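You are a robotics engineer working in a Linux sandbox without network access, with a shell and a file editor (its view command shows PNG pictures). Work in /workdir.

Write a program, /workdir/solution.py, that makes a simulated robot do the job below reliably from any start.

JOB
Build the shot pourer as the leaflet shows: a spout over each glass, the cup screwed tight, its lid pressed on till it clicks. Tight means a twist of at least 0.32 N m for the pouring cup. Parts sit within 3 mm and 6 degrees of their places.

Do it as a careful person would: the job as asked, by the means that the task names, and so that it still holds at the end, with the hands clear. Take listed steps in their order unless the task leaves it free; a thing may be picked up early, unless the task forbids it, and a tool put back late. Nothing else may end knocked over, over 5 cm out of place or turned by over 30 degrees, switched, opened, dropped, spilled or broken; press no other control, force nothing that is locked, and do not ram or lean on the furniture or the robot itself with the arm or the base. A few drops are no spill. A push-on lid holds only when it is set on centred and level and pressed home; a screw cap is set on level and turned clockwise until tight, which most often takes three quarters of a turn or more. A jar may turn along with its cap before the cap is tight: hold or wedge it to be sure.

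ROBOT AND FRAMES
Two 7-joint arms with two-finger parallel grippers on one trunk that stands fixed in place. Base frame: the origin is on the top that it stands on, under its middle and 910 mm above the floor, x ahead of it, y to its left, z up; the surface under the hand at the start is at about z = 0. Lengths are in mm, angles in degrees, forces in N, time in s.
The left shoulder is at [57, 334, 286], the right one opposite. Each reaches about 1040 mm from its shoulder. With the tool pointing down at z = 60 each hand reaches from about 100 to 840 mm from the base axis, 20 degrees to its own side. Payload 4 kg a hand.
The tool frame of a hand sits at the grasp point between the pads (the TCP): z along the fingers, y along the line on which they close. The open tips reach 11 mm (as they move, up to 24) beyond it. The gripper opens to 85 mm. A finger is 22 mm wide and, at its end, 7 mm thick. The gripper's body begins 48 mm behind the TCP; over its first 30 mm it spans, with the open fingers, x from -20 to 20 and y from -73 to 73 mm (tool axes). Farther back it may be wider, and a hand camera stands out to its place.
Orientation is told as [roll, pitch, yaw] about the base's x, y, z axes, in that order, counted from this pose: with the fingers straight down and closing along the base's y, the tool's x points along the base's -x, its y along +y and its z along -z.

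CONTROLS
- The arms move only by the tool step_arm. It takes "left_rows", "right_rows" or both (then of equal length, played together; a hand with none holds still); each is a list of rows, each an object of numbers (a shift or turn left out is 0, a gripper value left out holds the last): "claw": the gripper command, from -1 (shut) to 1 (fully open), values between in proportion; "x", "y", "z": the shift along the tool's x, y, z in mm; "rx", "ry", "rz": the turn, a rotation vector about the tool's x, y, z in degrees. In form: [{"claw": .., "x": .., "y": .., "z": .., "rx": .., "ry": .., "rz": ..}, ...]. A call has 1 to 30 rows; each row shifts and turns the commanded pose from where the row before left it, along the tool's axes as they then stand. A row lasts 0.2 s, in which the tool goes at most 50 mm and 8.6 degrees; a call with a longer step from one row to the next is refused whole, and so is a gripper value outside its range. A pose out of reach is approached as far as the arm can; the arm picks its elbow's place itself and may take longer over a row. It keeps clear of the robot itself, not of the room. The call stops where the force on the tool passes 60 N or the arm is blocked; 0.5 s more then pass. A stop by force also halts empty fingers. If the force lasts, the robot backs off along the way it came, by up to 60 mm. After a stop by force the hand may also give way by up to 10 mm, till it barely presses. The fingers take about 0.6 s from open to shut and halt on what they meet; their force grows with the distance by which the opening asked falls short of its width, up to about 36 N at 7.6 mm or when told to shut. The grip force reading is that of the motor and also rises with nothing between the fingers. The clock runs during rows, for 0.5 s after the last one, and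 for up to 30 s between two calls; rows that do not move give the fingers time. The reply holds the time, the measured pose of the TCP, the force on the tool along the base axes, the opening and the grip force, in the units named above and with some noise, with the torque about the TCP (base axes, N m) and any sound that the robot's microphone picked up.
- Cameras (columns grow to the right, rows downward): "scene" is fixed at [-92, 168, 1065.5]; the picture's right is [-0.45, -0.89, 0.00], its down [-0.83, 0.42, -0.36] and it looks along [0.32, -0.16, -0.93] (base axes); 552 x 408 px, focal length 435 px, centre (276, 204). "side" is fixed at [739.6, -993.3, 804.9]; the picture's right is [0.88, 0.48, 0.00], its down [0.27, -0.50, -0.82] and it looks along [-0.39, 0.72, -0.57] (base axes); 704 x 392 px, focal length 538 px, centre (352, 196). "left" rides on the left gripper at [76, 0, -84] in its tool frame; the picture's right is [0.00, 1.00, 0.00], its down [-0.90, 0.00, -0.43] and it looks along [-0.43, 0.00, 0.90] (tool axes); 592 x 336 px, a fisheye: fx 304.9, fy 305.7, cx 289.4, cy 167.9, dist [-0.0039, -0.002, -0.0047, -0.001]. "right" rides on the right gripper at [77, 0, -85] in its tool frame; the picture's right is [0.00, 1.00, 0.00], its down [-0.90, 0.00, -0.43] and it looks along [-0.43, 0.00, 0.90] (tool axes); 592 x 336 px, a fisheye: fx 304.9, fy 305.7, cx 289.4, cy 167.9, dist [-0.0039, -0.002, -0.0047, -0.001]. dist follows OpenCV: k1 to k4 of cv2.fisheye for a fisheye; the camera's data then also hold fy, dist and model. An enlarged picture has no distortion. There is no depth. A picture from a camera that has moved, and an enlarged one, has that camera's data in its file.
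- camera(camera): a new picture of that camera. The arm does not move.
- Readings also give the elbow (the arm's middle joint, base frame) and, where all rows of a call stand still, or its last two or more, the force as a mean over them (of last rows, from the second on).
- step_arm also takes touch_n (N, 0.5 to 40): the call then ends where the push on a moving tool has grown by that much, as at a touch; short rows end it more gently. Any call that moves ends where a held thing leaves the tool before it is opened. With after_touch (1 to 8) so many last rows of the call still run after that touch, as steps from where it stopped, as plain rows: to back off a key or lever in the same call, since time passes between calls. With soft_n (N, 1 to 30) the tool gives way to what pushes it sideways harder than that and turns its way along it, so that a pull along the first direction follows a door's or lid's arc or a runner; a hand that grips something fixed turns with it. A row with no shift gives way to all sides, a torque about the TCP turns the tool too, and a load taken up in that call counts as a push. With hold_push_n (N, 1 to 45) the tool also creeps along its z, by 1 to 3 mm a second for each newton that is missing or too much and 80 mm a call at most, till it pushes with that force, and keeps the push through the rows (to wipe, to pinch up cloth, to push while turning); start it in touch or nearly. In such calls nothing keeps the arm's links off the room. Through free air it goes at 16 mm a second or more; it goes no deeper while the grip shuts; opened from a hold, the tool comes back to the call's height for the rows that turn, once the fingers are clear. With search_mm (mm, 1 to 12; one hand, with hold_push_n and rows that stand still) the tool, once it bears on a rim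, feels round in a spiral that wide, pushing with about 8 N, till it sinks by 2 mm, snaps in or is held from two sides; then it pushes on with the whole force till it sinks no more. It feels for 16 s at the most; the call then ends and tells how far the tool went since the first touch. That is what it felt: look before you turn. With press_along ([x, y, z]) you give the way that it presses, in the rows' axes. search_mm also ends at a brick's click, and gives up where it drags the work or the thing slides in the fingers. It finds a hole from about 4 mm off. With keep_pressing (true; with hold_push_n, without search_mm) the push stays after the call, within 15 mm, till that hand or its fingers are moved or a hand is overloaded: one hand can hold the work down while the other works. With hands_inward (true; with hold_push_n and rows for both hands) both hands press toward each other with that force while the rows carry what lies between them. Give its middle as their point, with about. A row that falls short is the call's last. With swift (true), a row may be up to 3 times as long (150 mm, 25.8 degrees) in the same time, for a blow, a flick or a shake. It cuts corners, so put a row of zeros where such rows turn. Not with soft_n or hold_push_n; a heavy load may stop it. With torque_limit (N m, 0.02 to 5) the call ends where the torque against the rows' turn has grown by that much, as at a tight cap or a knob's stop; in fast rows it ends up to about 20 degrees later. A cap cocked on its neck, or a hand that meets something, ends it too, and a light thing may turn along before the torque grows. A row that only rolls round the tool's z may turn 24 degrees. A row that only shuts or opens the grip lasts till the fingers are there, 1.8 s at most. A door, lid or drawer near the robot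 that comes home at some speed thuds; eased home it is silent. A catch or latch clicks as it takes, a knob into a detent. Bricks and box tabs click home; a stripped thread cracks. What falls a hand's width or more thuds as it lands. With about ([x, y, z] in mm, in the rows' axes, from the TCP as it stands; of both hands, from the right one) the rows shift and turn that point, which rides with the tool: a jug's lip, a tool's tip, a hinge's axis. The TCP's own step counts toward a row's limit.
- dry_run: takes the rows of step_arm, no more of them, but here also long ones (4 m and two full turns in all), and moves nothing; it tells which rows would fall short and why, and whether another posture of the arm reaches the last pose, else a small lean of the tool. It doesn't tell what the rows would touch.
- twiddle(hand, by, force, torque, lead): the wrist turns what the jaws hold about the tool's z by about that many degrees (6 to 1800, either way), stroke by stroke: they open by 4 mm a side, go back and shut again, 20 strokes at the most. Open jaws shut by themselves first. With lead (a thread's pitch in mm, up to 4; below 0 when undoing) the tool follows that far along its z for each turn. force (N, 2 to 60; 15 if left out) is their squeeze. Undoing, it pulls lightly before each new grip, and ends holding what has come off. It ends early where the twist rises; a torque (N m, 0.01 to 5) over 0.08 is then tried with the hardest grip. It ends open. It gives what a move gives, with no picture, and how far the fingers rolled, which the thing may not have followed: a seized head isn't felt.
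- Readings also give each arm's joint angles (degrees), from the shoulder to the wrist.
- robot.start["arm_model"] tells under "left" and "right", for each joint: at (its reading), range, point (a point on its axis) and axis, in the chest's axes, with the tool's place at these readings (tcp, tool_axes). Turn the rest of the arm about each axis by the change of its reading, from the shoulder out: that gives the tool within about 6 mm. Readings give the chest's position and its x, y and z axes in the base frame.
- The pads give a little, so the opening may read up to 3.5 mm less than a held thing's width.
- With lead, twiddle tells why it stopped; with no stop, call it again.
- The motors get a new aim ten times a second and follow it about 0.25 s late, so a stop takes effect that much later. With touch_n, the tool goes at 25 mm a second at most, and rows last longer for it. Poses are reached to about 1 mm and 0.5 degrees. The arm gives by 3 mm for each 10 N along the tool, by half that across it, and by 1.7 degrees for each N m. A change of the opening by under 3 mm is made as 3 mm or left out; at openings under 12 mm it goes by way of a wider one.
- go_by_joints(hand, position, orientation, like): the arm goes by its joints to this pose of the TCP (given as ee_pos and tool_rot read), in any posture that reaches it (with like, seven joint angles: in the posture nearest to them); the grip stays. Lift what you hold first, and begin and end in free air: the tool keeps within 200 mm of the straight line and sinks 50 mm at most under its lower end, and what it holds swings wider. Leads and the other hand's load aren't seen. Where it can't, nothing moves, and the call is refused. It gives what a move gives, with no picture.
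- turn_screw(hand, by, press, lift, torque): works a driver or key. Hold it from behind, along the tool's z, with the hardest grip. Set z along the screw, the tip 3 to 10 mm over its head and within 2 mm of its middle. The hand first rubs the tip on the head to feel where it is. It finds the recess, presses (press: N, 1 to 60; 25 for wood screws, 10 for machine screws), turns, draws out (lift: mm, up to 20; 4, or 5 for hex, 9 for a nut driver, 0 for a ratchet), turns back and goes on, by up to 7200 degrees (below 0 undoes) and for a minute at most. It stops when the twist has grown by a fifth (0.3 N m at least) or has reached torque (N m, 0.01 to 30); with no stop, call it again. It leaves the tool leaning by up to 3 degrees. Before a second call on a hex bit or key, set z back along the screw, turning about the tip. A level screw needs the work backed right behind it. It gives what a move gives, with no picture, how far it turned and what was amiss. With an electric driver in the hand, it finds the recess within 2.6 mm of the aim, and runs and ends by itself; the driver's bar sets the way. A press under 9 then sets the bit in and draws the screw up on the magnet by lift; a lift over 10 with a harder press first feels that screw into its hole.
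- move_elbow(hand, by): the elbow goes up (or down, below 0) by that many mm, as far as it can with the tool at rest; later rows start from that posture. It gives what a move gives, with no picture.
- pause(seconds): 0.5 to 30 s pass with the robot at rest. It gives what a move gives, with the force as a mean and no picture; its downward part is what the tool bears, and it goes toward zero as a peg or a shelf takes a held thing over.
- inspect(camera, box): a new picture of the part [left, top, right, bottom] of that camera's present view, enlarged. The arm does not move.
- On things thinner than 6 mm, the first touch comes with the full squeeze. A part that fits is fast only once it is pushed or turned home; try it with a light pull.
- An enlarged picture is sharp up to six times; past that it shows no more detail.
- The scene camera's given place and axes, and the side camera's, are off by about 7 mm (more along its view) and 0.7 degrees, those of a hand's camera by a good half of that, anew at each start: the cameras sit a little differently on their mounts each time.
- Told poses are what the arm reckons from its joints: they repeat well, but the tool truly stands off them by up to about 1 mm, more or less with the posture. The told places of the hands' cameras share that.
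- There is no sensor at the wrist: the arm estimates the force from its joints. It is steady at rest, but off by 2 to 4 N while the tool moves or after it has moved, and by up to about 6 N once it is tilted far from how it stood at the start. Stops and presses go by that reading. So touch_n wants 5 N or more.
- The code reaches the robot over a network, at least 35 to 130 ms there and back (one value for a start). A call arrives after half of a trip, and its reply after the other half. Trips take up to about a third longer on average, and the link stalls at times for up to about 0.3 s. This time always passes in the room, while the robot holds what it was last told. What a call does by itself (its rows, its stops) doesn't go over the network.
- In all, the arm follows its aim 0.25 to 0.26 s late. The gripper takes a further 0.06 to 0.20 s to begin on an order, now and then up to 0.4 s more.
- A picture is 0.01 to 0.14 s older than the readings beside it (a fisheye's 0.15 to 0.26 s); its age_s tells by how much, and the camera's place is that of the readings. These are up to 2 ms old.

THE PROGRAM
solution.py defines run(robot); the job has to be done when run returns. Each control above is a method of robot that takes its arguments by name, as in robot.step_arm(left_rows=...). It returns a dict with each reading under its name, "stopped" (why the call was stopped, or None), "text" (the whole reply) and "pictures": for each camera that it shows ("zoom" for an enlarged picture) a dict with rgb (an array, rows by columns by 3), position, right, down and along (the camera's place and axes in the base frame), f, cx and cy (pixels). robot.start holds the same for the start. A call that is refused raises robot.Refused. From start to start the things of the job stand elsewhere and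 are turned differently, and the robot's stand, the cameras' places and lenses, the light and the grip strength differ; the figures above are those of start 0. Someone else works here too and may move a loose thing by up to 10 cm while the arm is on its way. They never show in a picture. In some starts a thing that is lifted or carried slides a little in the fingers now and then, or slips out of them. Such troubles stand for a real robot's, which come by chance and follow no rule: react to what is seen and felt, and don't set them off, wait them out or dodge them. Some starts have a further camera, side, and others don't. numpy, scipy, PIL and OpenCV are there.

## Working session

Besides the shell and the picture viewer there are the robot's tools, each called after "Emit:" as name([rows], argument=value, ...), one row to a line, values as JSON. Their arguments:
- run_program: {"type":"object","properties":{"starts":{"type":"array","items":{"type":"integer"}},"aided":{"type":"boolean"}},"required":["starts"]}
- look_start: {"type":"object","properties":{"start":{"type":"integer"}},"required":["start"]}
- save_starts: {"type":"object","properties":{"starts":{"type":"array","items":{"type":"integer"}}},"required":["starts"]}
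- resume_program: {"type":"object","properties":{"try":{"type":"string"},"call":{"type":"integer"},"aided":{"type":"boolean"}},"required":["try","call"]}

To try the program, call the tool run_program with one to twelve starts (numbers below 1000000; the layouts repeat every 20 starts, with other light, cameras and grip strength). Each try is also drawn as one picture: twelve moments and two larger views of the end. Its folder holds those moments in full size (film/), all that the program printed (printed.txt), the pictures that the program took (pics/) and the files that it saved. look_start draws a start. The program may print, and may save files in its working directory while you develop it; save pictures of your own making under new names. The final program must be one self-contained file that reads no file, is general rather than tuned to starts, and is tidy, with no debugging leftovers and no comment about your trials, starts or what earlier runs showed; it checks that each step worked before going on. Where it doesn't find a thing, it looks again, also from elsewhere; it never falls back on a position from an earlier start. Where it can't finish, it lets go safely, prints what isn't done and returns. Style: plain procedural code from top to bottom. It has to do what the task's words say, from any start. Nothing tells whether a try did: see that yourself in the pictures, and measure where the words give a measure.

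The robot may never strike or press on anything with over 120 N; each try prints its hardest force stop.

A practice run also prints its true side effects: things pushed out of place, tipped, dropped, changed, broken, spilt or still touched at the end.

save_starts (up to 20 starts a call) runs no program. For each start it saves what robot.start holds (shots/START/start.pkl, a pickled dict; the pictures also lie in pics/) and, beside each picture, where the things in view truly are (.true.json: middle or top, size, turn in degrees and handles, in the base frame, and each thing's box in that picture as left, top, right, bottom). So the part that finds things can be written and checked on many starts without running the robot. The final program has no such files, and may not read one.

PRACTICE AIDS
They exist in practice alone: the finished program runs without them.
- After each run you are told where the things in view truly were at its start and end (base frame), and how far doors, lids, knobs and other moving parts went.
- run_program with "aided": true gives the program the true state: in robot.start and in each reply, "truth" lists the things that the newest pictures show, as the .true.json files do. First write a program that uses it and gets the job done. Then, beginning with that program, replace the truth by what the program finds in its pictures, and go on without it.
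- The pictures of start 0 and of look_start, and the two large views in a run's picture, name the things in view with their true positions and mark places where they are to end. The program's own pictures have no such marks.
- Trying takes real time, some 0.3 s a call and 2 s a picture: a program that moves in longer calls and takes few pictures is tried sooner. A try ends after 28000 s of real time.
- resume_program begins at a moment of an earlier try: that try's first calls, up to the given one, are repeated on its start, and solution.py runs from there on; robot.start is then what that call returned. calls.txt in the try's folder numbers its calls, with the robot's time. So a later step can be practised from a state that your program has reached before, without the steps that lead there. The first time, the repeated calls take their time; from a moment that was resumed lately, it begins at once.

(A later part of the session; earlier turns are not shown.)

Emit:
run_program(starts=[101,103,104,107,108,110,112,114,115,116,117,119], aided=true)

```text
start 101: the program ran to its end; ended at 1130 s after 666 calls; force stops 0; side effects: none; picture: runs/025_start101/film.png
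truly, at the start (base frame, mm): marble base middle [339.0, 70.0, 29.0], turned -90.0 degrees; walnut column middle [485.0, 247.0, 47.0], turned -113.0 degrees; brass hub middle [304.0, 445.0, 35.0], turned -90.0 degrees; shot glass middle [178.0, 260.0, 37.0], turned 28.0 degrees; copper spout middle [175.0, -258.0, 15.0], turned -3.0 degrees; shot glass middle [269.0, 244.0, 37.0], turned -8.0 degrees; copper spout middle [157.0, -67.0, 16.0], turned 131.0 degrees; shot glass middle [332.0, 236.0, 37.0], turned 2.0 degrees; copper spout middle [150.0, 24.0, 7.0], turned -85.0 degrees; shot glass middle [334.0, 329.0, 37.0], turned -90.0 degrees; copper spout middle [209.0, -152.0, 19.0], turned -47.0 degrees; shot glass middle [416.0, 398.0, 37.0], turned 170.0 degrees; copper spout middle [288.0, -139.0, 19.0], turned 149.0 degrees; shot glass middle [499.0, 333.0, 37.0], turned -147.0 degrees; copper spout middle [295.0, -329.0, 19.0], turned -116.0 degrees; pouring cup middle [519.0, -223.0, 57.0], turned -84.0 degrees
truly, at the end (base frame, mm): marble base middle [339.0, 70.0, 29.0], turned -90.0 degrees; walnut column middle [340.0, 70.0, 66.0], turned -92.0 degrees; brass hub middle [340.0, 70.0, 113.0], turned -90.0 degrees; shot glass middle [341.0, 168.0, 57.0], turned 26.0 degrees; copper spout middle [281.0, 37.0, 118.0], turned -150.0 degrees; shot glass middle [255.0, 120.0, 57.0], turned 51.0 degrees; copper spout middle [281.0, 105.0, 118.0], turned 150.0 degrees; shot glass middle [254.0, 20.0, 57.0], turned -118.0 degrees; copper spout middle [340.0, 138.0, 118.0], turned 91.0 degrees; shot glass middle [339.0, -28.0, 57.0], turned 149.0 degrees; copper spout middle [399.0, 104.0, 118.0], turned 30.0 degrees; shot glass middle [425.0, 118.0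, 57.0], turned -40.0 degrees; copper spout middle [339.0, 2.0, 118.0], turned -90.0 degrees; shot glass middle [425.0, 20.0, 57.0], turned -117.0 degrees; copper spout middle [398.0, 36.0, 118.0], turned -30.0 degrees; pouring cup middle [340.0, 70.0, 176.0], turned 6.0 degrees
Trouble with the glass: the fingers did not close on it
The shot pourer is built.

start 103: the program ran to its end; ended at 1656 s after 1153 calls; force stops 0; side effects: none; picture: runs/025_start103/film.png
truly, at the start (base frame, mm): marble base middle [340.0, -30.0, 29.0], turned -90.0 degrees; walnut column middle [400.0, 387.0, 47.0], turned 75.0 degrees; brass hub middle [304.0, 345.0, 35.0], turned -90.0 degrees; shot glass middle [171.0, -51.0, 37.0], turned -116.0 degrees; copper spout middle [107.0, -169.0, 10.0], turned -107.0 degrees; shot glass middle [97.0, 191.0, 19.0], turned 104.0 degrees; copper spout middle [241.0, -227.0, 19.0], turned 1.0 degrees; shot glass middle [422.0, 222.0, 37.0], turned 139.0 degrees; copper spout middle [172.0, -335.0, 13.0], turned -20.0 degrees; shot glass middle [405.0, 311.0, 37.0], turned -86.0 degrees; copper spout middle [280.0, -443.0, 19.0], turned -85.0 degrees; shot glass middle [438.0, 150.0, 37.0], turned -90.0 degrees; copper spout middle [403.0, -453.0, 19.0], turned -41.0 degrees; shot glass middle [526.0, 290.0, 37.0], turned -140.0 degrees; copper spout middle [526.0, -385.0, 19.0], turned -51.0 degrees; pouring cup middle [450.0, -255.0, 57.0], turned -90.0 degrees
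truly, at the end (base frame, mm): marble base middle [340.0, -30.0, 29.0], turned -90.0 degrees; walnut column middle [340.0, -30.0, 66.0], turned 30.0 degrees; brass hub middle [339.0, -30.0, 113.0], turned -30.0 degrees; shot glass middle [339.0, -128.0, 57.0], turned -13.0 degrees; copper spout middle [399.0, 4.0, 117.0], turned 30.0 degrees; shot glass middle [339.0, 67.0, 57.0], turned 55.0 degrees; copper spout middle [280.0, -64.0, 117.0], turned -150.0 degrees; shot glass middle [424.0, -79.0, 57.0], turned 77.0 degrees; copper spout middle [344.0, 62.0, 73.0], turned 141.0 degrees; shot glass middle [255.0, 19.0, 57.0], turned -161.0 degrees; copper spout middle [399.0, -64.0, 117.0], turned -30.0 degrees; shot glass middle [423.0, 19.0, 57.0], turned 0.0 degrees; copper spout middle [340.0, -99.0, 117.0], turned -90.0 degrees; shot glass middle [254.0, -78.0, 57.0], turned 100.0 degrees; copper spout middle [280.0, 4.0, 117.0], turned 150.0 degrees; pouring cup middle [450.0, -255.0, 57.0], turned -90.0 degrees
Trouble with the glass: the left hand has no way to its work
Trouble with the glass: the right hand has no way to its work
Trouble with the spout: the right hand did not get where it was sent (stopped in row 13 (right hand): the held thing left the tool; the commanded pose is now the measured one)
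Trouble with the spout: the right hand did not get where it was sent (stopped in row 4 (right hand): the held thing left the tool; the commanded pose is now the measured one)
Trouble with the spout: the right hand did not get where it was sent (stopped in row 5 (right hand): the held thing left the tool; the commanded pose is now the measured one)
Trouble with the spout: it won't go into its seat
Trouble with the spout: no hand can get hold of it
Trouble with the spout: it won't go into its seat
Trouble with the spout: it won't go into its seat
Trouble with the spout: it doesn't look as if it sat in its place
Trouble with the spout: no hand can get hold of it
Trouble with the spout: none is to be seen
Trouble with the spout: none is to be seen
Trouble with the spout: no hand can get hold of it
Trouble with the spout: none is to be seen
Trouble with the spout: no hand can get hold of it
Trouble with the spout: no hand can get hold of it
Trouble with the spout: none is to be seen
Trouble with the spout: no hand can get hold of it
Not done. Still to be seated: 1 x spout, 1 x cup, 1 x lid

start 104: the program ran to its end; ended at 1015 s after 608 calls; force stops 0; side effects: none; picture: runs/025_start104/film.png
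truly, at the start (base frame, mm): marble base middle [339.0, 70.0, 29.0], turned -90.0 degrees; walnut column middle [475.0, 318.0, 47.0], turned 154.0 degrees; brass hub middle [339.0, 383.0, 35.0], turned -83.0 degrees; shot glass middle [276.0, 253.0, 37.0], turned -94.0 degrees; copper spout middle [172.0, -242.0, 16.0], turned -128.0 degrees; shot glass middle [183.0, 336.0, 37.0], turned -117.0 degrees; copper spout middle [235.0, -174.0, 19.0], turned 84.0 degrees; shot glass middle [335.0, 253.0, 37.0], turned -90.0 degrees; copper spout middle [173.0, 106.0, 19.0], turned 67.0 degrees; shot glass middle [407.0, 518.0, 37.0], turned -5.0 degrees; copper spout middle [130.0, -136.0, 7.0], turned 129.0 degrees; shot glass middle [415.0, 253.0, 37.0], turned -90.0 degrees; copper spout middle [430.0, -367.0, 19.0], turned 2.0 degrees; shot glass middle [480.0, 390.0, 37.0], turned -141.0 degrees; copper spout middle [322.0, -151.0, 19.0], turned -172.0 degrees; pouring cup middle [449.0, -155.0, 57.0], turned -90.0 degrees
truly, at the end (base frame, mm): marble base middle [340.0, 70.0, 29.0], turned -90.0 degrees; walnut column middle [340.0, 70.0, 66.0], turned 148.0 degrees; brass hub middle [340.0, 70.0, 113.0], turned -31.0 degrees; shot glass middle [255.0, 119.0, 57.0], turned -34.0 degrees; copper spout middle [281.0, 105.0, 118.0], turned 150.0 degrees; shot glass middle [340.0, 167.0, 57.0], turned -73.0 degrees; copper spout middle [399.0, 103.0, 118.0], turned 30.0 degrees; shot glass middle [424.0, 20.0, 57.0], turned -134.0 degrees; copper spout middle [398.0, 35.0, 118.0], turned -30.0 degrees; shot glass middle [339.0, -29.0, 57.0], turned -64.0 degrees; copper spout middle [339.0, 2.0, 118.0], turned -91.0 degrees; shot glass middle [254.0,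 21.0, 57.0], turned 180.0 degrees; copper spout middle [341.0, 138.0, 118.0], turned 90.0 degrees; shot glass middle [426.0, 118.0, 57.0], turned 8.0 degrees; copper spout middle [280.0, 36.0, 118.0], turned -150.0 degrees; pouring cup middle [340.0, 70.0, 176.0], turned 142.0 degrees
The shot pourer is built.

start 107: the program ran to its end; ended at 1659 s after 995 calls; force stops 0; side effects: none; picture: runs/025_start107/film.png
truly, at the start (base frame, mm): marble base middle [331.0, -42.0, 29.0], turned 87.0 degrees; walnut column middle [346.0, 140.0, 47.0], turned 87.0 degrees; brass hub middle [341.0, 351.0, 35.0], turned 2.0 degrees; shot glass middle [230.0, 268.0, 37.0], turned 136.0 degrees; copper spout middle [145.0, -30.0, 7.0], turned 70.0 degrees; shot glass middle [97.0, 200.0, 19.0], turned -89.0 degrees; copper spout middle [200.0, -389.0, 19.0], turned 101.0 degrees; shot glass middle [427.0, 150.0, 37.0], turned -112.0 degrees; copper spout middle [258.0, -422.0, 19.0], turned 64.0 degrees; shot glass middle [335.0, 229.0, 37.0], turned -90.0 degrees; copper spout middle [145.0, -281.0, 7.0], turned 99.0 degrees; shot glass middle [520.0, 289.0, 37.0], turned 176.0 degrees; copper spout middle [347.0, -232.0, 19.0], turned -176.0 degrees; shot glass middle [467.0, 386.0, 37.0], turned 67.0 degrees; copper spout middle [332.0, -460.0, 16.0], turned -99.0 degrees; pouring cup middle [449.0, -255.0, 57.0], turned -90.0 degrees
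truly, at the end (base frame, mm): marble base middle [331.0, -42.0, 29.0], turned 87.0 degrees; walnut column middle [331.0, -42.0, 66.0], turned 25.0 degrees; brass hub middle [331.0, -42.0, 113.0], turned 25.0 degrees; shot glass middle [335.0, 56.0, 57.0], turned 135.0 degrees; copper spout middle [393.0, -13.0, 118.0], turned 25.0 degrees; shot glass middle [326.0, -138.0, 57.0], turned -168.0 degrees; copper spout middle [275.0, -3.0, 118.0], turned 146.0 degrees; shot glass middle [244.0, -86.0, 57.0], turned 66.0 degrees; copper spout middle [337.0, 26.0, 118.0], turned 85.0 degrees; shot glass middle [417.0, 3.0, 57.0], turned 27.0 degrees; copper spout middle [325.0, -109.0, 118.0], turned -95.0 degrees; shot glass middle [414.0, -95.0, 57.0], turned -84.0 degrees; copper spout middle [387.0, -80.0, 118.0], turned -35.0 degrees; shot glass middle [249.0, 12.0, 57.0], turned -115.0 degrees; copper spout middle [270.0, -71.0, 118.0], turned -155.0 degrees; pouring cup middle [331.0, -41.0, 176.0], turned -34.0 degrees
Trouble with the spout: the fingers met something on their way
Trouble with the spout: the left hand has no way to its work
Trouble with the spout: what the hand holds can't be made out
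Trouble with the spout: the right hand did not get where it was sent (stopped in row 1 (right hand): the held thing left the tool; the commanded pose is now the measured one)
Trouble with the spout: the right hand did not get where it was sent (stopped in row 6 (right hand): the held thing left the tool; the commanded pose is now the measured one)
The shot pourer is built.

start 108: the program ran to its end; ended at 969 s after 597 calls; force stops 0; side effects: none; picture: runs/025_start108/film.png
truly, at the start (base frame, mm): marble base middle [315.0, 65.0, 29.0], turned -5.0 degrees; walnut column middle [496.0, 348.0, 47.0], turned -10.0 degrees; brass hub middle [335.0, 517.0, 35.0], turned 143.0 degrees; shot glass middle [231.0, 386.0, 37.0], turned 21.0 degrees; copper spout middle [260.0, -160.0, 19.0], turned 154.0 degrees; shot glass middle [183.0, 240.0, 37.0], turned -179.0 degrees; copper spout middle [163.0, -191.0, 16.0], turned 135.0 degrees; shot glass middle [315.0, 329.0, 37.0], turned 64.0 degrees; copper spout middle [232.0, -292.0, 19.0], turned 82.0 degrees; shot glass middle [493.0, 412.0, 37.0], turned 136.0 degrees; copper spout middle [241.0, -229.0, 19.0], turned 167.0 degrees; shot glass middle [414.0, 253.0, 37.0], turned -90.0 degrees; copper spout middle [343.0, -256.0, 19.0], turned 109.0 degrees; shot glass middle [413.0, 341.0, 37.0], turned -27.0 degrees; copper spout middle [369.0, -367.0, 16.0], turned -55.0 degrees; pouring cup middle [450.0, -155.0, 57.0], turned -90.0 degrees
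truly, at the end (base frame, mm): marble base middle [315.0, 65.0, 29.0], turned -5.0 degrees; walnut column middle [315.0, 65.0, 66.0], turned 53.0 degrees; brass hub middle [315.0, 66.0, 113.0], turned 174.0 degrees; shot glass middle [274.0, 154.0, 57.0], turned 136.0 degrees; copper spout middle [247.0, 72.0, 118.0], turned 174.0 degrees; shot glass middle [358.0, -22.0, 57.0], turned 41.0 degrees; copper spout middle [287.0, 128.0, 118.0], turned 114.0 degrees; shot glass middle [259.0, -15.0, 57.0], turned -61.0 degrees; copper spout middle [275.0, 11.0, 118.0], turned -126.0 degrees; shot glass middle [414.0, 57.0, 57.0], turned -109.0 degrees; copper spout middle [355.0, 121.0, 118.0], turned 54.0 degrees; shot glass middle [371.0, 146.0, 57.0], turned -35.0 degrees; copper spout middle [383.0, 59.0, 118.0], turned -5.0 degrees; shot glass middle [217.0, 73.0, 57.0], turned 89.0 degrees; copper spout middle [343.0, 4.0, 118.0], turned -66.0 degrees; pouring cup middle [315.0, 66.0, 176.0], turned -155.0 degrees
Trouble with the cup: it doesn't look as if it sat in its place
The shot pourer is built.

start 110: the program ran to its end; ended at 1414 s after 886 calls; force stops 0; side effects: none; picture: runs/025_start110/film.png
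truly, at the start (base frame, mm): marble base middle [340.0, -80.0, 29.0], turned -90.0 degrees; walnut column middle [429.0, 220.0, 47.0], turned 151.0 degrees; brass hub middle [304.0, 335.0, 35.0], turned -67.0 degrees; shot glass middle [206.0, 81.0, 37.0], turned -91.0 degrees; copper spout middle [256.0, -494.0, 19.0], turned -96.0 degrees; shot glass middle [246.0, 140.0, 37.0], turned 85.0 degrees; copper spout middle [172.0, -286.0, 15.0], turned 30.0 degrees; shot glass middle [334.0, 103.0, 37.0], turned -90.0 degrees; copper spout middle [169.0, -424.0, 16.0], turned 148.0 degrees; shot glass middle [363.0, 194.0, 37.0], turned 75.0 degrees; copper spout middle [307.0, -276.0, 19.0], turned 10.0 degrees; shot glass middle [442.0, 108.0, 37.0], turned -42.0 degrees; copper spout middle [492.0, -85.0, 19.0], turned 88.0 degrees; shot glass middle [513.0, 221.0, 37.0], turned 62.0 degrees; copper spout middle [319.0, -500.0, 19.0], turned -44.0 degrees; pouring cup middle [450.0, -305.0, 57.0], turned -90.0 degrees
truly, at the end (base frame, mm): marble base middle [339.0, -80.0, 29.0], turned -90.0 degrees; walnut column middle [339.0, -80.0, 66.0], turned -89.0 degrees; brass hub middle [339.0, -80.0, 113.0], turned -26.0 degrees; shot glass middle [339.0, 17.0, 57.0], turned 149.0 degrees; copper spout middle [279.0, -48.0, 117.0], turned 150.0 degrees; shot glass middle [338.0, -178.0, 57.0], turned -64.0 degrees; copper spout middle [282.0, -117.0, 117.0], turned -146.0 degrees; shot glass middle [424.0, -129.0, 57.0], turned 45.0 degrees; copper spout middle [343.0, -148.0, 117.0], turned -86.0 degrees; shot glass middle [424.0, -32.0, 57.0], turned -165.0 degrees; copper spout middle [335.0, -11.0, 117.0], turned 93.0 degrees; shot glass middle [254.0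, -129.0, 57.0], turned -155.0 degrees; copper spout middle [492.0, -85.0, 19.0], turned 88.0 degrees; shot glass middle [255.0, -31.0, 57.0], turned -179.0 degrees; copper spout middle [396.0, -42.0, 117.0], turned 33.0 degrees; pouring cup middle [450.0, -305.0, 57.0], turned -90.0 degrees
Trouble with the spout: the right hand did not get where it was sent (stopped in row 6 (right hand): the held thing left the tool; the commanded pose is now the measured one)
Trouble with the spout: no hand can get hold of it
Trouble with the spout: no hand can get hold of it
Trouble with the spout: no hand can get hold of it
Trouble with the spout: no hand can get hold of it
Trouble with the spout: no hand can get hold of it
Trouble with the spout: no hand can get hold of it
Trouble with the spout: no hand can get hold of it
Trouble with the spout: no hand can get hold of it
Trouble with the spout: no hand can get hold of it
Trouble with the spout: no hand can get hold of it
Trouble with the spout: no hand can get hold of it
Trouble with the spout: no hand can get hold of it
Trouble with the spout: no hand can get hold of it
Trouble with the spout: no hand can get hold of it
Trouble with the spout: no hand can get hold of it
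Trouble with the spout: no hand can get hold of it
Not done. Still to be seated: 1 x spout, 1 x cup, 1 x lid

start 112: the program ran to its end; ended at 1030 s after 651 calls; force stops 0; side effects: none; picture: runs/025_start112/film.png
truly, at the start (base frame, mm): marble base middle [340.0, -30.0, 29.0], turned -90.0 degrees; walnut column middle [472.0, 366.0, 47.0], turned 170.0 degrees; brass hub middle [345.0, 416.0, 35.0], turned -156.0 degrees; shot glass middle [208.0, 258.0, 37.0], turned 87.0 degrees; copper spout middle [238.0, -411.0, 19.0], turned 147.0 degrees; shot glass middle [190.0, 195.0, 37.0], turned -166.0 degrees; copper spout middle [196.0, -322.0, 19.0], turned -27.0 degrees; shot glass middle [334.0, 153.0, 37.0], turned -90.0 degrees; copper spout middle [171.0, -144.0, 16.0], turned 119.0 degrees; shot glass middle [334.0, 229.0, 37.0], turned -90.0 degrees; copper spout middle [192.0, -248.0, 19.0], turned 106.0 degrees; shot glass middle [414.0, 153.0, 37.0], turned -90.0 degrees; copper spout middle [340.0, -445.0, 19.0], turned -174.0 degrees; shot glass middle [476.0, 223.0, 37.0], turned -134.0 degrees; copper spout middle [358.0, -366.0, 19.0], turned -78.0 degrees; pouring cup middle [450.0, -255.0, 57.0], turned -90.0 degrees
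truly, at the end (base frame, mm): marble base middle [340.0, -30.0, 29.0], turned -90.0 degrees; walnut column middle [340.0, -30.0, 66.0], turned 149.0 degrees; brass hub middle [340.0, -29.0, 113.0], turned -90.0 degrees; shot glass middle [341.0, -128.0, 57.0], turned -93.0 degrees; copper spout middle [339.0, -97.0, 118.0], turned -90.0 degrees; shot glass middle [339.0, 70.0, 57.0], turned -166.0 degrees; copper spout middle [399.0, 4.0, 118.0], turned 30.0 degrees; shot glass middle [254.0, 20.0, 57.0], turned 30.0 degrees; copper spout middle [340.0, 38.0, 118.0], turned 90.0 degrees; shot glass middle [256.0, -79.0, 57.0], turned -102.0 degrees; copper spout middle [281.0, 5.0, 118.0], turned 150.0 degrees; shot glass middle [426.0, 20.0, 57.0], turned -16.0 degrees; copper spout middle [281.0, -63.0, 118.0], turned -150.0 degrees; shot glass middle [426.0, -78.0, 57.0], turned -29.0 degrees; copper spout middle [399.0, -63.0, 118.0], turned -30.0 degrees; pouring cup middle [340.0, -29.0, 176.0], turned 149.0 degrees
Trouble with the lid: the right hand did not get where it was sent (stopped in row 11 (right hand): the held thing left the tool; the commanded pose is now the measured one)
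Trouble with the lid: the right hand did not get where it was sent (stopped in row 8 (right hand): the held thing left the tool; the commanded pose is now the measured one)
The shot pourer is built.

start 114: the program ran to its end; ended at 1346 s after 790 calls; force stops 0; side effects: none; picture: runs/025_start114/film.png
truly, at the start (base frame, mm): marble base middle [356.0, -73.0, 29.0], turned 98.0 degrees; walnut column middle [405.0, 250.0, 47.0], turned -120.0 degrees; brass hub middle [389.0, 351.0, 35.0], turned 6.0 degrees; shot glass middle [270.0, 225.0, 37.0], turned 117.0 degrees; copper spout middle [168.0, -202.0, 16.0], turned -143.0 degrees; shot glass middle [98.0, 100.0, 19.0], turned 84.0 degrees; copper spout middle [202.0, -458.0, 19.0], turned -123.0 degrees; shot glass middle [342.0, 144.0, 37.0], turned 8.0 degrees; copper spout middle [148.0, -328.0, 15.0], turned 130.0 degrees; shot glass middle [510.0, 263.0, 37.0], turned 130.0 degrees; copper spout middle [292.0, -327.0, 19.0], turned -60.0 degrees; shot glass middle [452.0, 127.0, 37.0], turned -163.0 degrees; copper spout middle [441.0, -449.0, 19.0], turned -146.0 degrees; shot glass middle [541.0, 173.0, 37.0], turned 69.0 degrees; copper spout middle [347.0, -384.0, 19.0], turned -90.0 degrees; pouring cup middle [450.0, -305.0, 57.0], turned -90.0 degrees
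truly, at the end (base frame, mm): marble base middle [356.0, -73.0, 29.0], turned 98.0 degrees; walnut column middle [356.0, -73.0, 66.0], turned 156.0 degrees; brass hub middle [356.0, -73.0, 113.0], turned 157.0 degrees; shot glass middle [370.0, -171.0, 57.0], turned -55.0 degrees; copper spout middle [419.0, -99.0, 118.0], turned -23.0 degrees; shot glass middle [344.0, 26.0, 57.0], turned -56.0 degrees; copper spout middle [348.0, -6.0, 118.0], turned 97.0 degrees; shot glass middle [265.0, -35.0, 57.0], turned 122.0 degrees; copper spout middle [302.0, -114.0, 118.0], turned -143.0 degrees; shot glass middle [278.0, -134.0, 57.0], turned 3.0 degrees; copper spout middle [411.0, -32.0, 118.0], turned 37.0 degrees; shot glass middle [435.0, -13.0, 57.0], turned -170.0 degrees; copper spout middle [365.0, -140.0, 118.0], turned -83.0 degrees; shot glass middle [447.0, -111.0, 57.0], turned -46.0 degrees; copper spout middle [294.0, -47.0, 118.0], turned 157.0 degrees; pouring cup middle [357.0, -73.0, 176.0], turned -41.0 degrees
Trouble with the spout: the fingers met something on their way
The shot pourer is built.

start 115: the program ran to its end; ended at 1356 s after 770 calls; force stops 0; side effects: none; picture: runs/025_start115/film.png
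truly, at the start (base frame, mm): marble base middle [340.0, -30.0, 29.0], turned -90.0 degrees; walnut column middle [299.0, 246.0, 47.0], turned -83.0 degrees; brass hub middle [298.0, 409.0, 35.0], turned -173.0 degrees; shot glass middle [201.0, 170.0, 37.0], turned 42.0 degrees; copper spout middle [262.0, -324.0, 19.0], turned -104.0 degrees; shot glass middle [99.0, 100.0, 19.0], turned -80.0 degrees; copper spout middle [286.0, -235.0, 19.0], turned 103.0 degrees; shot glass middle [370.0, 241.0, 37.0], turned 135.0 degrees; copper spout middle [135.0, -72.0, 7.0], turned -117.0 degrees; shot glass middle [506.0, 225.0, 37.0], turned -1.0 degrees; copper spout middle [265.0, -426.0, 19.0], turned -104.0 degrees; shot glass middle [522.0, 323.0, 37.0], turned -161.0 degrees; copper spout middle [382.0, 119.0, 19.0], turned 177.0 degrees; shot glass middle [449.0, 376.0, 37.0], turned -71.0 degrees; copper spout middle [359.0, -365.0, 19.0], turned -19.0 degrees; pouring cup middle [450.0, -255.0, 57.0], turned -90.0 degrees
truly, at the end (base frame, mm): marble base middle [340.0, -30.0, 29.0], turned -90.0 degrees; walnut column middle [340.0, -30.0, 66.0], turned -31.0 degrees; brass hub middle [340.0, -29.0, 113.0], turned -150.0 degrees; shot glass middle [341.0, 69.0, 57.0], turned 41.0 degrees; copper spout middle [399.0, 4.0, 118.0], turned 30.0 degrees; shot glass middle [338.0, -129.0, 57.0], turned -53.0 degrees; copper spout middle [281.0, 5.0, 118.0], turned 150.0 degrees; shot glass middle [426.0, 18.0, 57.0], turned 135.0 degrees; copper spout middle [281.0, -63.0, 118.0], turned -150.0 degrees; shot glass middle [255.0, 18.0, 57.0], turned -107.0 degrees; copper spout middle [399.0, -63.0, 118.0], turned -29.0 degrees; shot glass middle [254.0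, -80.0, 57.0], turned 82.0 degrees; copper spout middle [339.0, -97.0, 118.0], turned -90.0 degrees; shot glass middle [425.0, -80.0, 57.0], turned -131.0 degrees; copper spout middle [340.0, 39.0, 118.0], turned 90.0 degrees; pouring cup middle [340.0, -29.0, 176.0], turned -146.0 degrees
Trouble with the column: no hand can get hold of it
Trouble with the glass: the right hand did not get where it was sent (None)
The shot pourer is built.

start 116: the program ran to its end; ended at 916 s after 583 calls; force stops 0; side effects: none; picture: runs/025_start116/film.png
truly, at the start (base frame, mm): marble base middle [339.0, 70.0, 29.0], turned -90.0 degrees; walnut column middle [465.0, 373.0, 47.0], turned 26.0 degrees; brass hub middle [355.0, 534.0, 31.0], turned -77.0 degrees; shot glass middle [241.0, 301.0, 37.0], turned -113.0 degrees; copper spout middle [142.0, -36.0, 10.0], turned 84.0 degrees; shot glass middle [101.0, 164.0, 28.0], turned -12.0 degrees; copper spout middle [146.0, 62.0, 15.0], turned -135.0 degrees; shot glass middle [319.0, 313.0, 37.0], turned -38.0 degrees; copper spout middle [146.0, -264.0, 16.0], turned -172.0 degrees; shot glass middle [364.0, 397.0, 37.0], turned -97.0 degrees; copper spout middle [188.0, -178.0, 19.0], turned -60.0 degrees; shot glass middle [415.0, 253.0, 37.0], turned -90.0 degrees; copper spout middle [542.0, -228.0, 19.0], turned 57.0 degrees; shot glass middle [548.0, 330.0, 37.0], turned 16.0 degrees; copper spout middle [416.0, -358.0, 16.0], turned -75.0 degrees; pouring cup middle [449.0, -155.0, 57.0], turned -90.0 degrees
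truly, at the end (base frame, mm): marble base middle [340.0, 70.0, 29.0], turned -90.0 degrees; walnut column middle [340.0, 70.0, 66.0], turned 28.0 degrees; brass hub middle [340.0, 70.0, 113.0], turned -91.0 degrees; shot glass middle [341.0, 167.0, 57.0], turned -169.0 degrees; copper spout middle [281.0, 105.0, 118.0], turned 149.0 degrees; shot glass middle [255.0, 121.0, 57.0], turned 47.0 degrees; copper spout middle [280.0, 37.0, 118.0], turned -151.0 degrees; shot glass middle [341.0, -29.0, 57.0], turned -99.0 degrees; copper spout middle [341.0, 138.0, 118.0], turned 89.0 degrees; shot glass middle [426.0, 120.0, 57.0], turned 53.0 degrees; copper spout middle [399.0, 104.0, 118.0], turned 29.0 degrees; shot glass middle [255.0, 20.0, 57.0], turned -135.0 degrees; copper spout middle [398.0, 36.0, 118.0], turned -31.0 degrees; shot glass middle [426.0, 21.0, 57.0], turned -104.0 degrees; copper spout middle [339.0, 3.0, 118.0], turned -91.0 degrees; pouring cup middle [340.0, 71.0, 176.0], turned 1.0 degrees
The shot pourer is built.

start 117: the program ran to its end; ended at 1025 s after 639 calls; force stops 0; side effects: none; picture: runs/025_start117/film.png
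truly, at the start (base frame, mm): marble base middle [339.0, 20.0, 29.0], turned -90.0 degrees; walnut column middle [533.0, 362.0, 47.0], turned -135.0 degrees; brass hub middle [370.0, 489.0, 30.0], turned -24.0 degrees; shot glass middle [37.0, 137.0, 28.0], turned -2.0 degrees; copper spout middle [154.0, -83.0, 10.0], turned 89.0 degrees; shot glass middle [228.0, 336.0, 37.0], turned -165.0 degrees; copper spout middle [201.0, -376.0, 19.0], turned -118.0 degrees; shot glass middle [335.0, 203.0, 37.0], turned -90.0 degrees; copper spout middle [147.0, 44.0, 7.0], turned -88.0 degrees; shot glass middle [420.0, 312.0, 37.0], turned 138.0 degrees; copper spout middle [163.0, -177.0, 15.0], turned -62.0 degrees; shot glass middle [344.0, 355.0, 37.0], turned 4.0 degrees; copper spout middle [338.0, -211.0, 19.0], turned -32.0 degrees; shot glass middle [477.0, 242.0, 37.0], turned 173.0 degrees; copper spout middle [333.0, -420.0, 16.0], turned -128.0 degrees; pouring cup middle [449.0, -205.0, 57.0], turned -90.0 degrees
truly, at the end (base frame, mm): marble base middle [339.0, 20.0, 29.0], turned -90.0 degrees; walnut column middle [339.0, 20.0, 66.0], turned -92.0 degrees; brass hub middle [339.0, 20.0, 113.0], turned -91.0 degrees; shot glass middle [254.0, 69.0, 57.0], turned 57.0 degrees; copper spout middle [341.0, 88.0, 118.0], turned 89.0 degrees; shot glass middle [339.0, 117.0, 57.0], turned 135.0 degrees; copper spout middle [399.0, 53.0, 118.0], turned 29.0 degrees; shot glass middle [423.0, 69.0, 57.0], turned 90.0 degrees; copper spout middle [281.0, 55.0, 118.0], turned 149.0 degrees; shot glass middle [340.0, -78.0, 57.0], turned -177.0 degrees; copper spout middle [280.0, -13.0, 118.0], turned -151.0 degrees; shot glass middle [424.0, -28.0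, 57.0], turned -56.0 degrees; copper spout middle [338.0, -48.0, 118.0], turned -91.0 degrees; shot glass middle [254.0, -29.0, 57.0], turned 68.0 degrees; copper spout middle [398.0, -15.0, 118.0], turned -31.0 degrees; pouring cup middle [339.0, 20.0, 176.0], turned 179.0 degrees
The shot pourer is built.

start 119: the program ran to its end; ended at 1009 s after 634 calls; force stops 0; side effects: none; picture: runs/025_start119/film.png
truly, at the start (base frame, mm): marble base middle [339.0, 70.0, 29.0], turned -90.0 degrees; walnut column middle [486.0, 231.0, 47.0], turned 65.0 degrees; brass hub middle [324.0, 504.0, 35.0], turned 41.0 degrees; shot glass middle [170.0, 44.0, 37.0], turned 158.0 degrees; copper spout middle [142.0, -233.0, 15.0], turned -172.0 degrees; shot glass middle [47.0, 163.0, 28.0], turned -41.0 degrees; copper spout middle [152.0, -86.0, 15.0], turned -118.0 degrees; shot glass middle [513.0, 381.0, 37.0], turned -143.0 degrees; copper spout middle [236.0, -114.0, 19.0], turned -122.0 degrees; shot glass middle [320.0, 371.0, 37.0], turned 17.0 degrees; copper spout middle [269.0, -317.0, 19.0], turned 102.0 degrees; shot glass middle [318.0, 237.0, 37.0], turned -85.0 degrees; copper spout middle [314.0, -207.0, 19.0], turned 144.0 degrees; shot glass middle [483.0, 314.0, 37.0], turned 92.0 degrees; copper spout middle [380.0, -376.0, 16.0], turned -106.0 degrees; pouring cup middle [449.0, -155.0, 57.0], turned -90.0 degrees
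truly, at the end (base frame, mm): marble base middle [340.0, 70.0, 29.0], turned -90.0 degrees; walnut column middle [340.0, 70.0, 66.0], turned 88.0 degrees; brass hub middle [340.0, 70.0, 113.0], turned 29.0 degrees; shot glass middle [254.0, 21.0, 57.0], turned 82.0 degrees; copper spout middle [341.0, 138.0, 118.0], turned 89.0 degrees; shot glass middle [255.0, 120.0, 57.0], turned 19.0 degrees; copper spout middle [399.0, 103.0, 118.0], turned 30.0 degrees; shot glass middle [340.0, -29.0, 57.0], turned 157.0 degrees; copper spout middle [338.0, 2.0, 118.0], turned -91.0 degrees; shot glass middle [340.0, 167.0, 57.0], turned -164.0 degrees; copper spout middle [281.0, 104.0, 118.0], turned 150.0 degrees; shot glass middle [425.0, 118.0, 57.0], turned 95.0 degrees; copper spout middle [398.0, 35.0, 118.0], turned -30.0 degrees; shot glass middle [425.0, 20.0, 57.0], turned 32.0 degrees; copper spout middle [281.0, 36.0, 118.0], turned -150.0 degrees; pouring cup middle [339.0, 70.0, 176.0], turned -150.0 degrees
Trouble with the glass: none is to be seen
The shot pourer is built.
```

```bash
cd /workdir; python sm.py 025 | cut -c1-700; awk '{print}' runs/025_start110/trace.txt | grep -v "  line\|  bit\|lower\|  hook\|carrier" | sed -n '1,12p' | cut -c1-420
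```

```text
025_start101 1122s CO HU GLx5 ![glass the fingers did not close on it]p76 GL SPx4 asidep128 SP asidep142x3 SP CU <snap> LI
025_start103 1641s CO HU GLx5 ![glass the left hand has no way to its work]p74 ![glass the right hand has no way to its work]p82 asidep94 GL SPx4 <thud> ![slip]p137x2 SP <thud> ![slip]p168 sp#p185x5 ![spout it won't go into its seat]p197 asidep199 ![spout no hand can get hold of it]p208 sp#p225x5 ![spout it won't go into its seat]p237 asidep239 sp#p256x5 ![spout it won't go into its seat]p268 asidep270 sp#p290 SP(p292 0.1 [0.3, -0.0, 0.1]) ![spout it doesn't look as if it sat in its place]p292 ![spout no hand can get hold of it]p300 ![spout none is to be seen]p308x2 ![spout no hand can get hold of it]p324 ![spout none is to be seen]p332 ![spout no hand can get hold of it]p340x2 ![spout none 
025_start104 1007s CO HU GLx6 SPx5 asidep128x3 SP CU <snap> LI
025_start107 1651s CO HU GLx5 asidep80 GL SP asidep100 SP asidep112 sp#p121 SP touchp128 ![spout the fingers met something on their way]p128 SP ![spout the left hand has no way to its work]p146 asidep161x3 SP asidep181 ![spout what the hand holds can't be made out]p184 <thud> ![slip]p184x2 asidep206x3 SP CU <snap> LI
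025_start108 969s CO HU GLx5 asidep78 GL SPx6 CU(p151 0.39 [0.6, 0.8, 0.5]) ![cup it doesn't look as if it sat in its place]p151 <snap> LI
025_start110 1395s CO asidep33 HU GLx2 gl#p66 GLx4 sp#p101 SPx2 ![slip]p113 asidep125x2 SP asidep141 SP asidep153 SP ![spout no hand can get hold of it]p161x16
025_start112 1023s CO HU GLx6 SP sp#p101 SPx4 asidep131 SP CU <thud> ![slip]p159 <thud> ![slip]p170 <snap> LI
025_start114 1340s CO HU GLx5 asidep79x2 GL SPx3 asidep120 SP asidep133 touchp136 ![spout the fingers met something on their way]p136 asidep148x2 SP asidep164x3 SP CU <snap> LI
025_start115 1349s ![column no hand can get hold of it]p18 co#p35 CO HU GLx2 gl#p70x2 GLx3 ![glass the right stop (None)]p94 asidep96 gl#p113x3 GL SPx4 asidep157 SP asidep170x3 SP CU <snap> LI
025_start116 908s co#p27 CO asidep33 HU GL gl#p58 GLx4 gl#p93 GL SPx5 asidep139 SP CU <snap> LI
025_start117 1018s CO asidep30 HU GLx6 SPx4 asidep124 sp#p133 SP asidep140x3 SP CU <snap> LI
025_start119 1001s co#p27 CO HU GLx5 ![glass none is to be seen]p77 GL SPx3 asidep122 SPx2 asidep142 SP cu#p167 CU <snap> LI
51 p7   elbow right [73.9, 16.7, 16.9, 113.9, 19.2, 51.7, -101.8] [100.0, -212.8, 688.2]
57 p10 cal 8 [338.69 -80.66   0.6   30.09   2.9    1.74  -6.74   0.16  -0.51  -0.24  -1.42  -3.61  -1.55   0.08   0.67   0.14] 0.46
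57 p10 pads left 0.78 [ 0.8  0.5 -1.2]
57 p10 pads right 0.83 [ 2.  -1.6 -0.5]
57 p10 cal 8 [338.55 -80.78   0.06  30.16   2.16   2.21  -5.46   0.29  -0.37  -0.27   0.59  -1.65  -0.68   0.43   0.31   0.01] 0.74
75 p18 survey [440. -80.] [('hu', 83, 303, 334, 0), ('cu', 71, 447, -304, 0), ('sp', 81, 314, -497, 0), ('sp', 82, 167, -289, 9), ('sp', 89, 489, -84, 0), ('sp', 84, 303, -278, 0), ('sp', 87, 169, -428, 10), ('sp', 82, 256, -493, 0), ('co', 72, 428, 218, 0), ('li', 71, 437, -508, 0), ('gl', 80, 512, 220, 0), ('gl', 73, 205, 79, 0), ('gl', 78, 441, 107, 0), ('gl', 72, 362, 193, 0), ('gl', 71, 245, 138, 0), ('gl', 72, 
75 p18 plan spout right 393 aside [490. -84.  31.] lean 0 w 66
111 p19  high (0.8, 0.99) e[-1.1 -1.2 -3.7] t10/0
111 p19 plan column left 0 seat [428. 219.  82.] lean 0 w 26
122 p20  high (0.92, 0.89) e[-0.7  0.2 -0.4] t0/0
122 p20 plan column left -11 seat [428. 220.  82.] lean 0 w 26
126 p21  close (0.89, 0.93) (0.89, 0.9) e[-0.6  0.3 -0.5] t0/0 e[-0.7  0.1 -0.1] t0/0
```

```bash
cd /workdir && grep -v "  line\|  bit\|elbow\|untwist\| close\| high" runs/025_start103/trace.txt | awk '{n=substr($2,2)+0} n>=128 && n<=260' | cut -c1-170 | head -150
```

```text
651 p128 plan spout left 144 seat [ 215. -228.   38.] lean 0 w 18
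657 p128  grip 18.2 [0.8 0.2]
659 p129  held 0.94 [ 0.7  0.1 -1. ] [-0.   0.4  0.2] e[-2.3 -0.3  0.1] t0/0
667 p130  held 0.9 [ 0.5 -0.  -0.5] [ 0.5 -0.9  0.1] e[0.1 0.2 0.9] t1/1
667 p131  carrier 0.64 [1.  1.  0.6] [-0.3  0.4  0.5] 0.2
673 p131   hook -1 3.2 2 [-1.1, -0.2, -0.8]
675 p131   lower6 [ 0.6 -0.5  0.6] [-2.3, 0.6, 3.0] [-0.04, -0.23, 0.08] 18.2  
675 p132  held 0.84 [-0.1  0.1 -0. ] [ 0.1  0.5 -0.2] e[ 0.  -0.2  0.4] t0/1
675 p132  in spout 0 [0.8 0.7 0.3] left
678 p133  carrier 0.67 [ 0.2 -0.2 -0.2] [-0.1 -0.3  0.4] 0.2
678 p134  SEATED spout 0.86 [0.6 0.1 0.6] e[-0.3 -0.   1. ] t1/5
678 p134 plan spout right 370 aside [ 279. -444.   31.] lean 7 w 66
691 p135 plan spout right 363 aside [ 280. -444.   32.] lean 8 w 66
696 p136 plan spout right 354 aside [ 279. -443.   31.] lean 8 w 66
706 p136  grip 66.3 [0.5 0.1]
707 p137  held 0.84 [ 1.9 -0.1  0.4] [-0.2  1.  -0.3] e[-3.3  0.2 -0.5] t1/0
712 p137 HEARD thud
712 p137 MISHAP spout the right hand did not get where it was sent (stopped in row 13 (right hand): the held thing left the tool; the commanded pose is now the measured o
728 p145  carrier 0.48 [-1.7 -1.7 -0.8] [-0.3 -0.3 -0.5] 0.6
728 p145 survey [440. -31.] [('cu', 69, 448, -256, 0), ('sp', 77, 360, -412, 0), ('sp', 83, 166, -333, 87), ('li', 64, 298, -290, 3)]
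728 p145 plan spout right 132 seat [ 337. -413.   38.] lean 0 w 18
744 p146 plan spout right 966 aside [ 161. -333.   32.] lean 49 w 20
756 p147 plan spout right 949 aside [ 162. -333.   32.] lean 49 w 20
761 p148 plan spout right 928 aside [ 163. -334.   33.] lean 48 w 20
769 p148  grip 20.1 [0.9 0.4]
770 p149  held 0.87 [-0.5  0.   0.2] [ 0.1 -1.9  0.3] e[-1.5 -0.4  0.6] t90/90
785 p149 MISHAP spout the right hand did not get where it was sent (stopped in row 4 (right hand): the held thing left the tool; the commanded pose is now the measured on
812 p157  carrier 0.4 [-0.1 -0.7 -1.4] [-0.1 -0.9  0.2] 1.4
812 p157 survey [440. -31.] [('cu', 67, 448, -256, 0), ('sp', 86, 360, -413, 2), ('sp', 72, 543, -430, 176), ('li', 69, 300, -291, 0)]
812 p157 plan spout right 140 seat [ 336. -412.   38.] lean 2 w 18
830 p158 plan spout right 381 aside [ 339. -412.   38.] lean 4 w 18
834 p159 plan spout right 117 seat [ 337. -412.   38.] lean 0 w 18
841 p159  grip 18.2 [1.  0.2]
843 p160  held 0.91 [ 2.2 -0.1  1.4] [ 0.1  0.7 -0.4] e[-3.7  0.3 -2. ] t1/0
848 p161  held 0.87 [ 0.4  0.  -0.5] [0.1 0.5 0. ] e[-2.7 -0.3 -1.3] t2/1
848 p162  carrier 0.62 [-0.9  0.4  0.8] [-0.1 -0.   0.2] 1.5
855 p162   hook -1 3.2 2 [-0.6, -0.7, 0.0]
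856 p162   lower6 [ 0.1  0.3 -0.4] [0.3, -0.9, 2.5] [0.19, -0.13, -0.26] 18.2  
856 p163  held 0.84 [ 1.1 -0.  -1.3] [-0.1 -4.3  0. ] e[-1.7 -0.7 -1.6] t3/1
856 p163  in spout 0 [0.4 0.7 4.3] right
859 p164  carrier 0.64 [-1.   0.8  0.5] [0.4 1.3 0.2] 0.2
859 p165  SEATED spout 0.87 [0.6 0.2 0.7] e[-2.2 -0.7 -0.7] t1/4
859 p165 plan spout right 1089 aside [ 539. -410.   39.] lean 3 w 18
865 p166 plan spout right 126 seat [ 538. -408.   38.] lean 7 w 18
869 p167 plan spout right 115 seat [ 539. -410.   39.] lean 0 w 18
876 p167  grip 18.2 [0.6 0.2]
878 p168  held 0.81 [-0.5 -0.2  2.9] [-0.  -7.1 -0.5] e[-2.   2.  -3.2] t7/176
880 p168 HEARD thud
880 p168 MISHAP spout the right hand did not get where it was sent (stopped in row 5 (right hand): the held thing left the tool; the commanded pose is now the measured on
900 p176  carrier 0.5 [-0.3 -1.  -0.6] [ 0.3  1.3 -0.2] 1.3
900 p176 survey [440. -31.] [('cu', 84, 446, -255, 0), ('sp', 71, 543, -428, 0), ('li', 68, 299, -290, 3)]
900 p176 plan spout right 140 seat [ 538. -407.   38.] lean 0 w 18
919 p177 plan spout right 157 seat [ 538. -404.   38.] lean 11 w 18
922 p178 plan spout right 117 seat [ 540. -408.   40.] lean 0 w 18
930 p178  grip 18.2 [0.4 0.2]
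932 p179  held 0.78 [-1.7 -0.1  4.2] [ 0.  -1.8 -0.1] e[-2.4  1.3 -1.8] t2/175
941 p180  held 0.81 [-0.8 -0.   1.7] [ 0.1 -0.1 -0.1] e[-0.9 -3.4 -2.8] t2/177
941 p181  carrier 0.59 [ 0.9 -0.4  0.6] [ 0.2 -0.7  0.1] 0.7
947 p181   hook 1 3.2 2 [-0.9, -0.4, -0.4]
949 p181   lower6 [-0.6  0.1  8.4] [-1.5, -0.2, 2.1] [0.14, -0.11, -0.11] 18.2 TOUCH 
949 p182  held 0.76 [ 0.6 -0.  -0.5] [-0.  -1.8 -0. ] e[-1.6 -3.3 -3. ] t1/178
949 p182  in spout 0 [0.5 9.1 1.7] right
951 p183  held 0.77 [ 0.1 -0.  -0.7] [0.  0.  0.2] e[-0.7 -2.8 -3.1] t2/177
951 p184  carrier 0.59 [ 0.8 -1.1 -0.4] [-0.5 -0.6 -1.1] 0.2
958 p184   hook -1 2.6 2 [-0.1, 0.4, 4.1]
959 p184   lower6 [-0.6  0.9  9.4] [-0.1, -1.0, 1.3] [0.2, -0.37, -0.11] 18.2 TOUCH 
959 p185  held 0.73 [0.2 0.  0.2] [0.  0.4 0.2] e[-0.8 -3.3 -3.1] t1/179
959 p185  in spout 1 [1.5 9.1 0.7] right
961 p186  held 0.81 [ 0.4 -0.   0. ] [-0.  -2.  -0.1] e[-1.2 -2.8 -3.4] t4/177
961 p187  carrier 0.59 [-0.5  0.6  0.5] [-0.2  0.1  1.3] 0.5
968 p187   hook 1 2.0 2 [-2.2, -0.9, 2.1]
969 p187   lower6 [0.6 1.8 8.7] [-0.6, 0.3, 1.0] [0.17, -0.08, -0.07] 18.2 TOUCH 
969 p188  held 0.72 [-0.1 -0.  -0.1] [ 0.  -0.1  0. ] e[-1.6 -2.7 -3.6] t0/179
969 p188  in spout 2 [1.8 8.8 0. ] right
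972 p189  held 0.81 [-0.3  0.   0.1] [-0.1  2.2 -0.1] e[-1.5 -3.3 -2.4] t2/177
972 p190  carrier 0.62 [0.4 0.3 0.2] [-0.  -0.1 -1.1] 0.5
978 p190   hook -1 3.6 2 [-0.7, 0.2, 1.9]
979 p190   lower6 [0.1 0.9 8.6] [-1.7, -1.2, 0.7] [0.26, -0.33, -0.27] 18.2 TOUCH 
979 p191  held 0.71 [-0.5 -0.   0. ] [0.1 2.2 0.2] e[-1.4 -3.5 -1.6] t2/179
979 p191  in spout 3 [1.4 8.5 2.7] right
982 p192  held 0.8 [0.4 0.  0.2] [-0.1 -2.4 -0.2] e[-1.3 -2.8 -2.4] t2/177
982 p193  carrier 0.62 [-0.  -0.3  0.2] [-0.1  0.1  0.3] 0.6
988 p193   hook 1 2.4 2 [-1.4, 0.7, 1.5]
990 p193   lower6 [0.5 1.4 8.9] [-0.8, 0.0, 2.8] [0.15, -0.15, -0.26] 18.2 TOUCH 
990 p194  held 0.74 [-0.5  0.  -0.1] [0.1 2.4 0.2] e[-1.  -3.  -2.3] t2/179
990 p194  in spout 4 [1.9 8.9 2.6] right
992 p195  held 0.79 [-0.7  0.1  1.1] [ 0.1 -0.1 -0.3] e[-1.3 -4.3 -3.2] t2/177
992 p196  carrier 0.64 [ 0.2 -0.1 -0.2] [ 0.   0.  -0.9] 0.6
998 p196   hook -1 4.0 2 [-0.8, 1.6, 3.9]
1000 p196   lower6 [0.7 0.5 8.2] [-1.3, -0.4, 2.0] [0.34, -0.22, -0.15] 18.2 TOUCH 
1000 p197  held 0.74 [ 0.2 -0.  -0.5] [0.  0.1 0.1] e[-1.1 -4.  -2.7] t0/176
1000 p197  in spout 5 [1.2 8.6 0.5] right
1002 p197 MISHAP spout it won't go into its seat 
1006 p198  held 0.78 [0.1 0.  0.1] [ 0.3 -0.6 -0.1] e[-1.3 -3.5 -2.5] t2/177
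1011 p199  held 0.79 [ 0.6  0.  -0.3] [-0.1 -2.   0.2] e[-3.7 -0.9 -3.1] t2/177
1015 p199  aside [ 351. -390.    9.] 0 tool 3 -3.0 True
1030 p207  carrier 0.46 [-1.1  0.8 -0.6] [ 0.6 -0.   1.8] 0.2
1030 p207 survey [440. -31.] [('cu', 68, 447, -256, 0), ('sp', 80, 376, -390, 2), ('li', 66, 298, -290, 6)]
1030 p207 plan spout right 140 seat [ 352. -391.   38.] lean 2 w 18
1047 p208 MISHAP spout no hand can get hold of it 
1068 p216  carrier 0.42 [ 1.4  1.5 -0.4] [ 1.5  1.4 -0.3] 2.1
1068 p216 survey [440. -31.] [('cu', 66, 447, -256, 0), ('sp', 85, 375, -391, 2), ('li', 67, 300, -291, 0)]
1068 p216 plan spout right 303 aside [ 352. -391.   44.] lean 2 w 18
1083 p217 plan spout right 321 aside [ 354. -391.   36.] lean 7 w 18
1087 p218 plan spout right 290 seat [ 354. -391.   44.] lean 5 w 18
1095 p218  grip 18.2 [0.8 0.1]
1097 p219  held 0.81 [ 1.1 -0.1  3.9] [ 0.1  0.6 -0.4] e[-5.1 -0.8 -4.1] t5/175
1102 p220  held 0.77 [-0.6 -0.  -0.4] [0.1 2.3 0.1] e[-0.7 -3.4 -2.6] t5/177
1102 p221  carrier 0.54 [-0.8 -1.2  0.2] [-0.  -0.8  0.6] 1.6
1109 p221   hook 1 3.2 2 [-1.2, -0.2, 2.6]
1110 p221   lower6 [0.9 0.9 8.4] [-0.7, 0.7, 3.2] [-0.03, -0.16, -0.16] 18.2 TOUCH 
1110 p222  held 0.76 [ 0.3 -0.   0.7] [0.  0.3 0.2] e[-1.1 -3.4 -1.5] t2/179
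1110 p222  in spout 0 [1.9 7.6 0.7] right
1112 p223  held 0.77 [-1.6 -0.   2. ] [0.4 1.5 0.1] e[-1.5 -4.  -3. ] t6/178
1112 p224  carrier 0.54 [ 0.8 -1.9 -0.3] [-0.9 -0.3 -1.8] 0.7
1119 p224   hook -1 2.6 2 [0.4, -0.1, 2.0]
1121 p224   lower6 [-0.4  0.8  7.4] [-1.0, 0.0, 1.5] [0.4, -0.14, -0.19] 18.2 TOUCH 
1121 p225  held 0.74 [ 0.1  0.1 -0.5] [-0.1  0.  -0.1] e[-0.6 -5.  -2.9] t1/176
1121 p225  in spout 1 [1.2 7.8 0.4] right
1123 p226  held 0.75 [ 0.1 -0.  -0.6] [0.1 0.1 0.2] e[-1.  -3.9 -2.7] t6/178
1123 p227  carrier 0.59 [-0.5  0.8  0.7] [-0.3 -0.1  0.3] 0.4
1131 p227   hook 1 2.0 2 [-0.7, 0.0, 0.9]
1132 p227   lower6 [-0.   0.7  7.4] [-1.0, -0.1, 2.3] [0.1, -0.14, -0.28] 18.2 TOUCH 
1132 p228  held 0.77 [0.2 0.  0. ] [-0.   0.4 -0.1] e[-0.7 -3.8 -1.8] t1/176
1132 p228  in spout 2 [1.3 7.3 0.8] right
1135 p229  held 0.75 [-0.2 -0.  -0.1] [ 0.2 -0.6  0.1] e[-1.3 -4.1 -2.2] t6/178
1135 p230  carrier 0.6 [-0.1  0.4  0.2] [-0.1 -0.1  0. ] 0.3
1142 p230   hook -1 3.6 2 [-0.4, 0.3, 1.6]
1144 p230   lower6 [0.1 1.  7.5] [0.4, 0.2, 2.8] [0.14, 0.12, -0.19] 18.2 TOUCH 
1144 p231  held 0.73 [0.2 0.  0.2] [-0.1  0.4 -0.1] e[-0.6 -4.8 -2.4] t1/175
1144 p231  in spout 3 [1.2 7.4 0.2] right
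1146 p232  held 0.75 [-0.1 -0.  -0.3] [-0.   0.1  0.1] e[-0.8 -4.4 -1.7] t6/178
1146 p233  carrier 0.59 [-0.  -0.   0.1] [-0.   0.1  0.9] 0.3
1153 p233   hook 1 2.4 2 [-1.6, 0.7, 1.6]
1154 p233   lower6 [0.8 0.6 8.1] [-1.0, 0.1, 2.8] [0.32, -0.12, -0.28] 18.2 TOUCH 
1154 p234  held 0.72 [ 0.4 -0.  -0.1] [-0.2  0.2  0. ] e[-1.  -3.7 -2.1] t1/175
1154 p234  in spout 4 [1.5 8.2 0.5] right
1157 p235  held 0.74 [ 1.3  0.  -0.1] [ 0.4 -6.7 -0.1] e[-0.9 -4.1 -4.1] t2/178
1157 p236  carrier 0.61 [-0.2  0.   0. ] [-0.1 -0.  -0.5] 0.3
1163 p236   hook -1 4.0 2 [0.1, 0.3, 2.6]
1164 p236   lower6 [-0.3  0.6  7.4] [-0.6, -0.7, 1.5] [0.22, -0.18, -0.12] 18.2 TOUCH 
1164 p237  held 0.73 [-0.  -0.  -0.5] [0.1 3.7 0.2] e[-1.3 -2.9 -3.1] t4/178
1164 p237  in spout 5 [2.5 8.  4. ] right
1167 p237 MISHAP spout it won't go into its seat 
1170 p238  held 0.78 [0.  0.  0.4] [ 0.1 -0.4 -0.3] e[-1.  -3.7 -3.2] t4/178
1176 p239  held 0.8 [ 0.5  0.  -0.3] [-0.3 -1.6  0.2] e[-4.2  0.1 -2.9] t2/178
1179 p239  aside [ 351. -390.    9.] 0 tool 0 -3.2 True
1197 p247  carrier 0.46 [-0.9  0.7 -0.8] [ 0.1  0.7 -0.7] 1.0
1197 p247 survey [440. -31.] [('cu', 84, 446, -256, 0), ('sp', 73, 374, -390, 7), ('li', 68, 299, -291, 3)]
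1197 p247 plan spout right 258 seat [ 354. -390.   40.] lean 7 w 18
```

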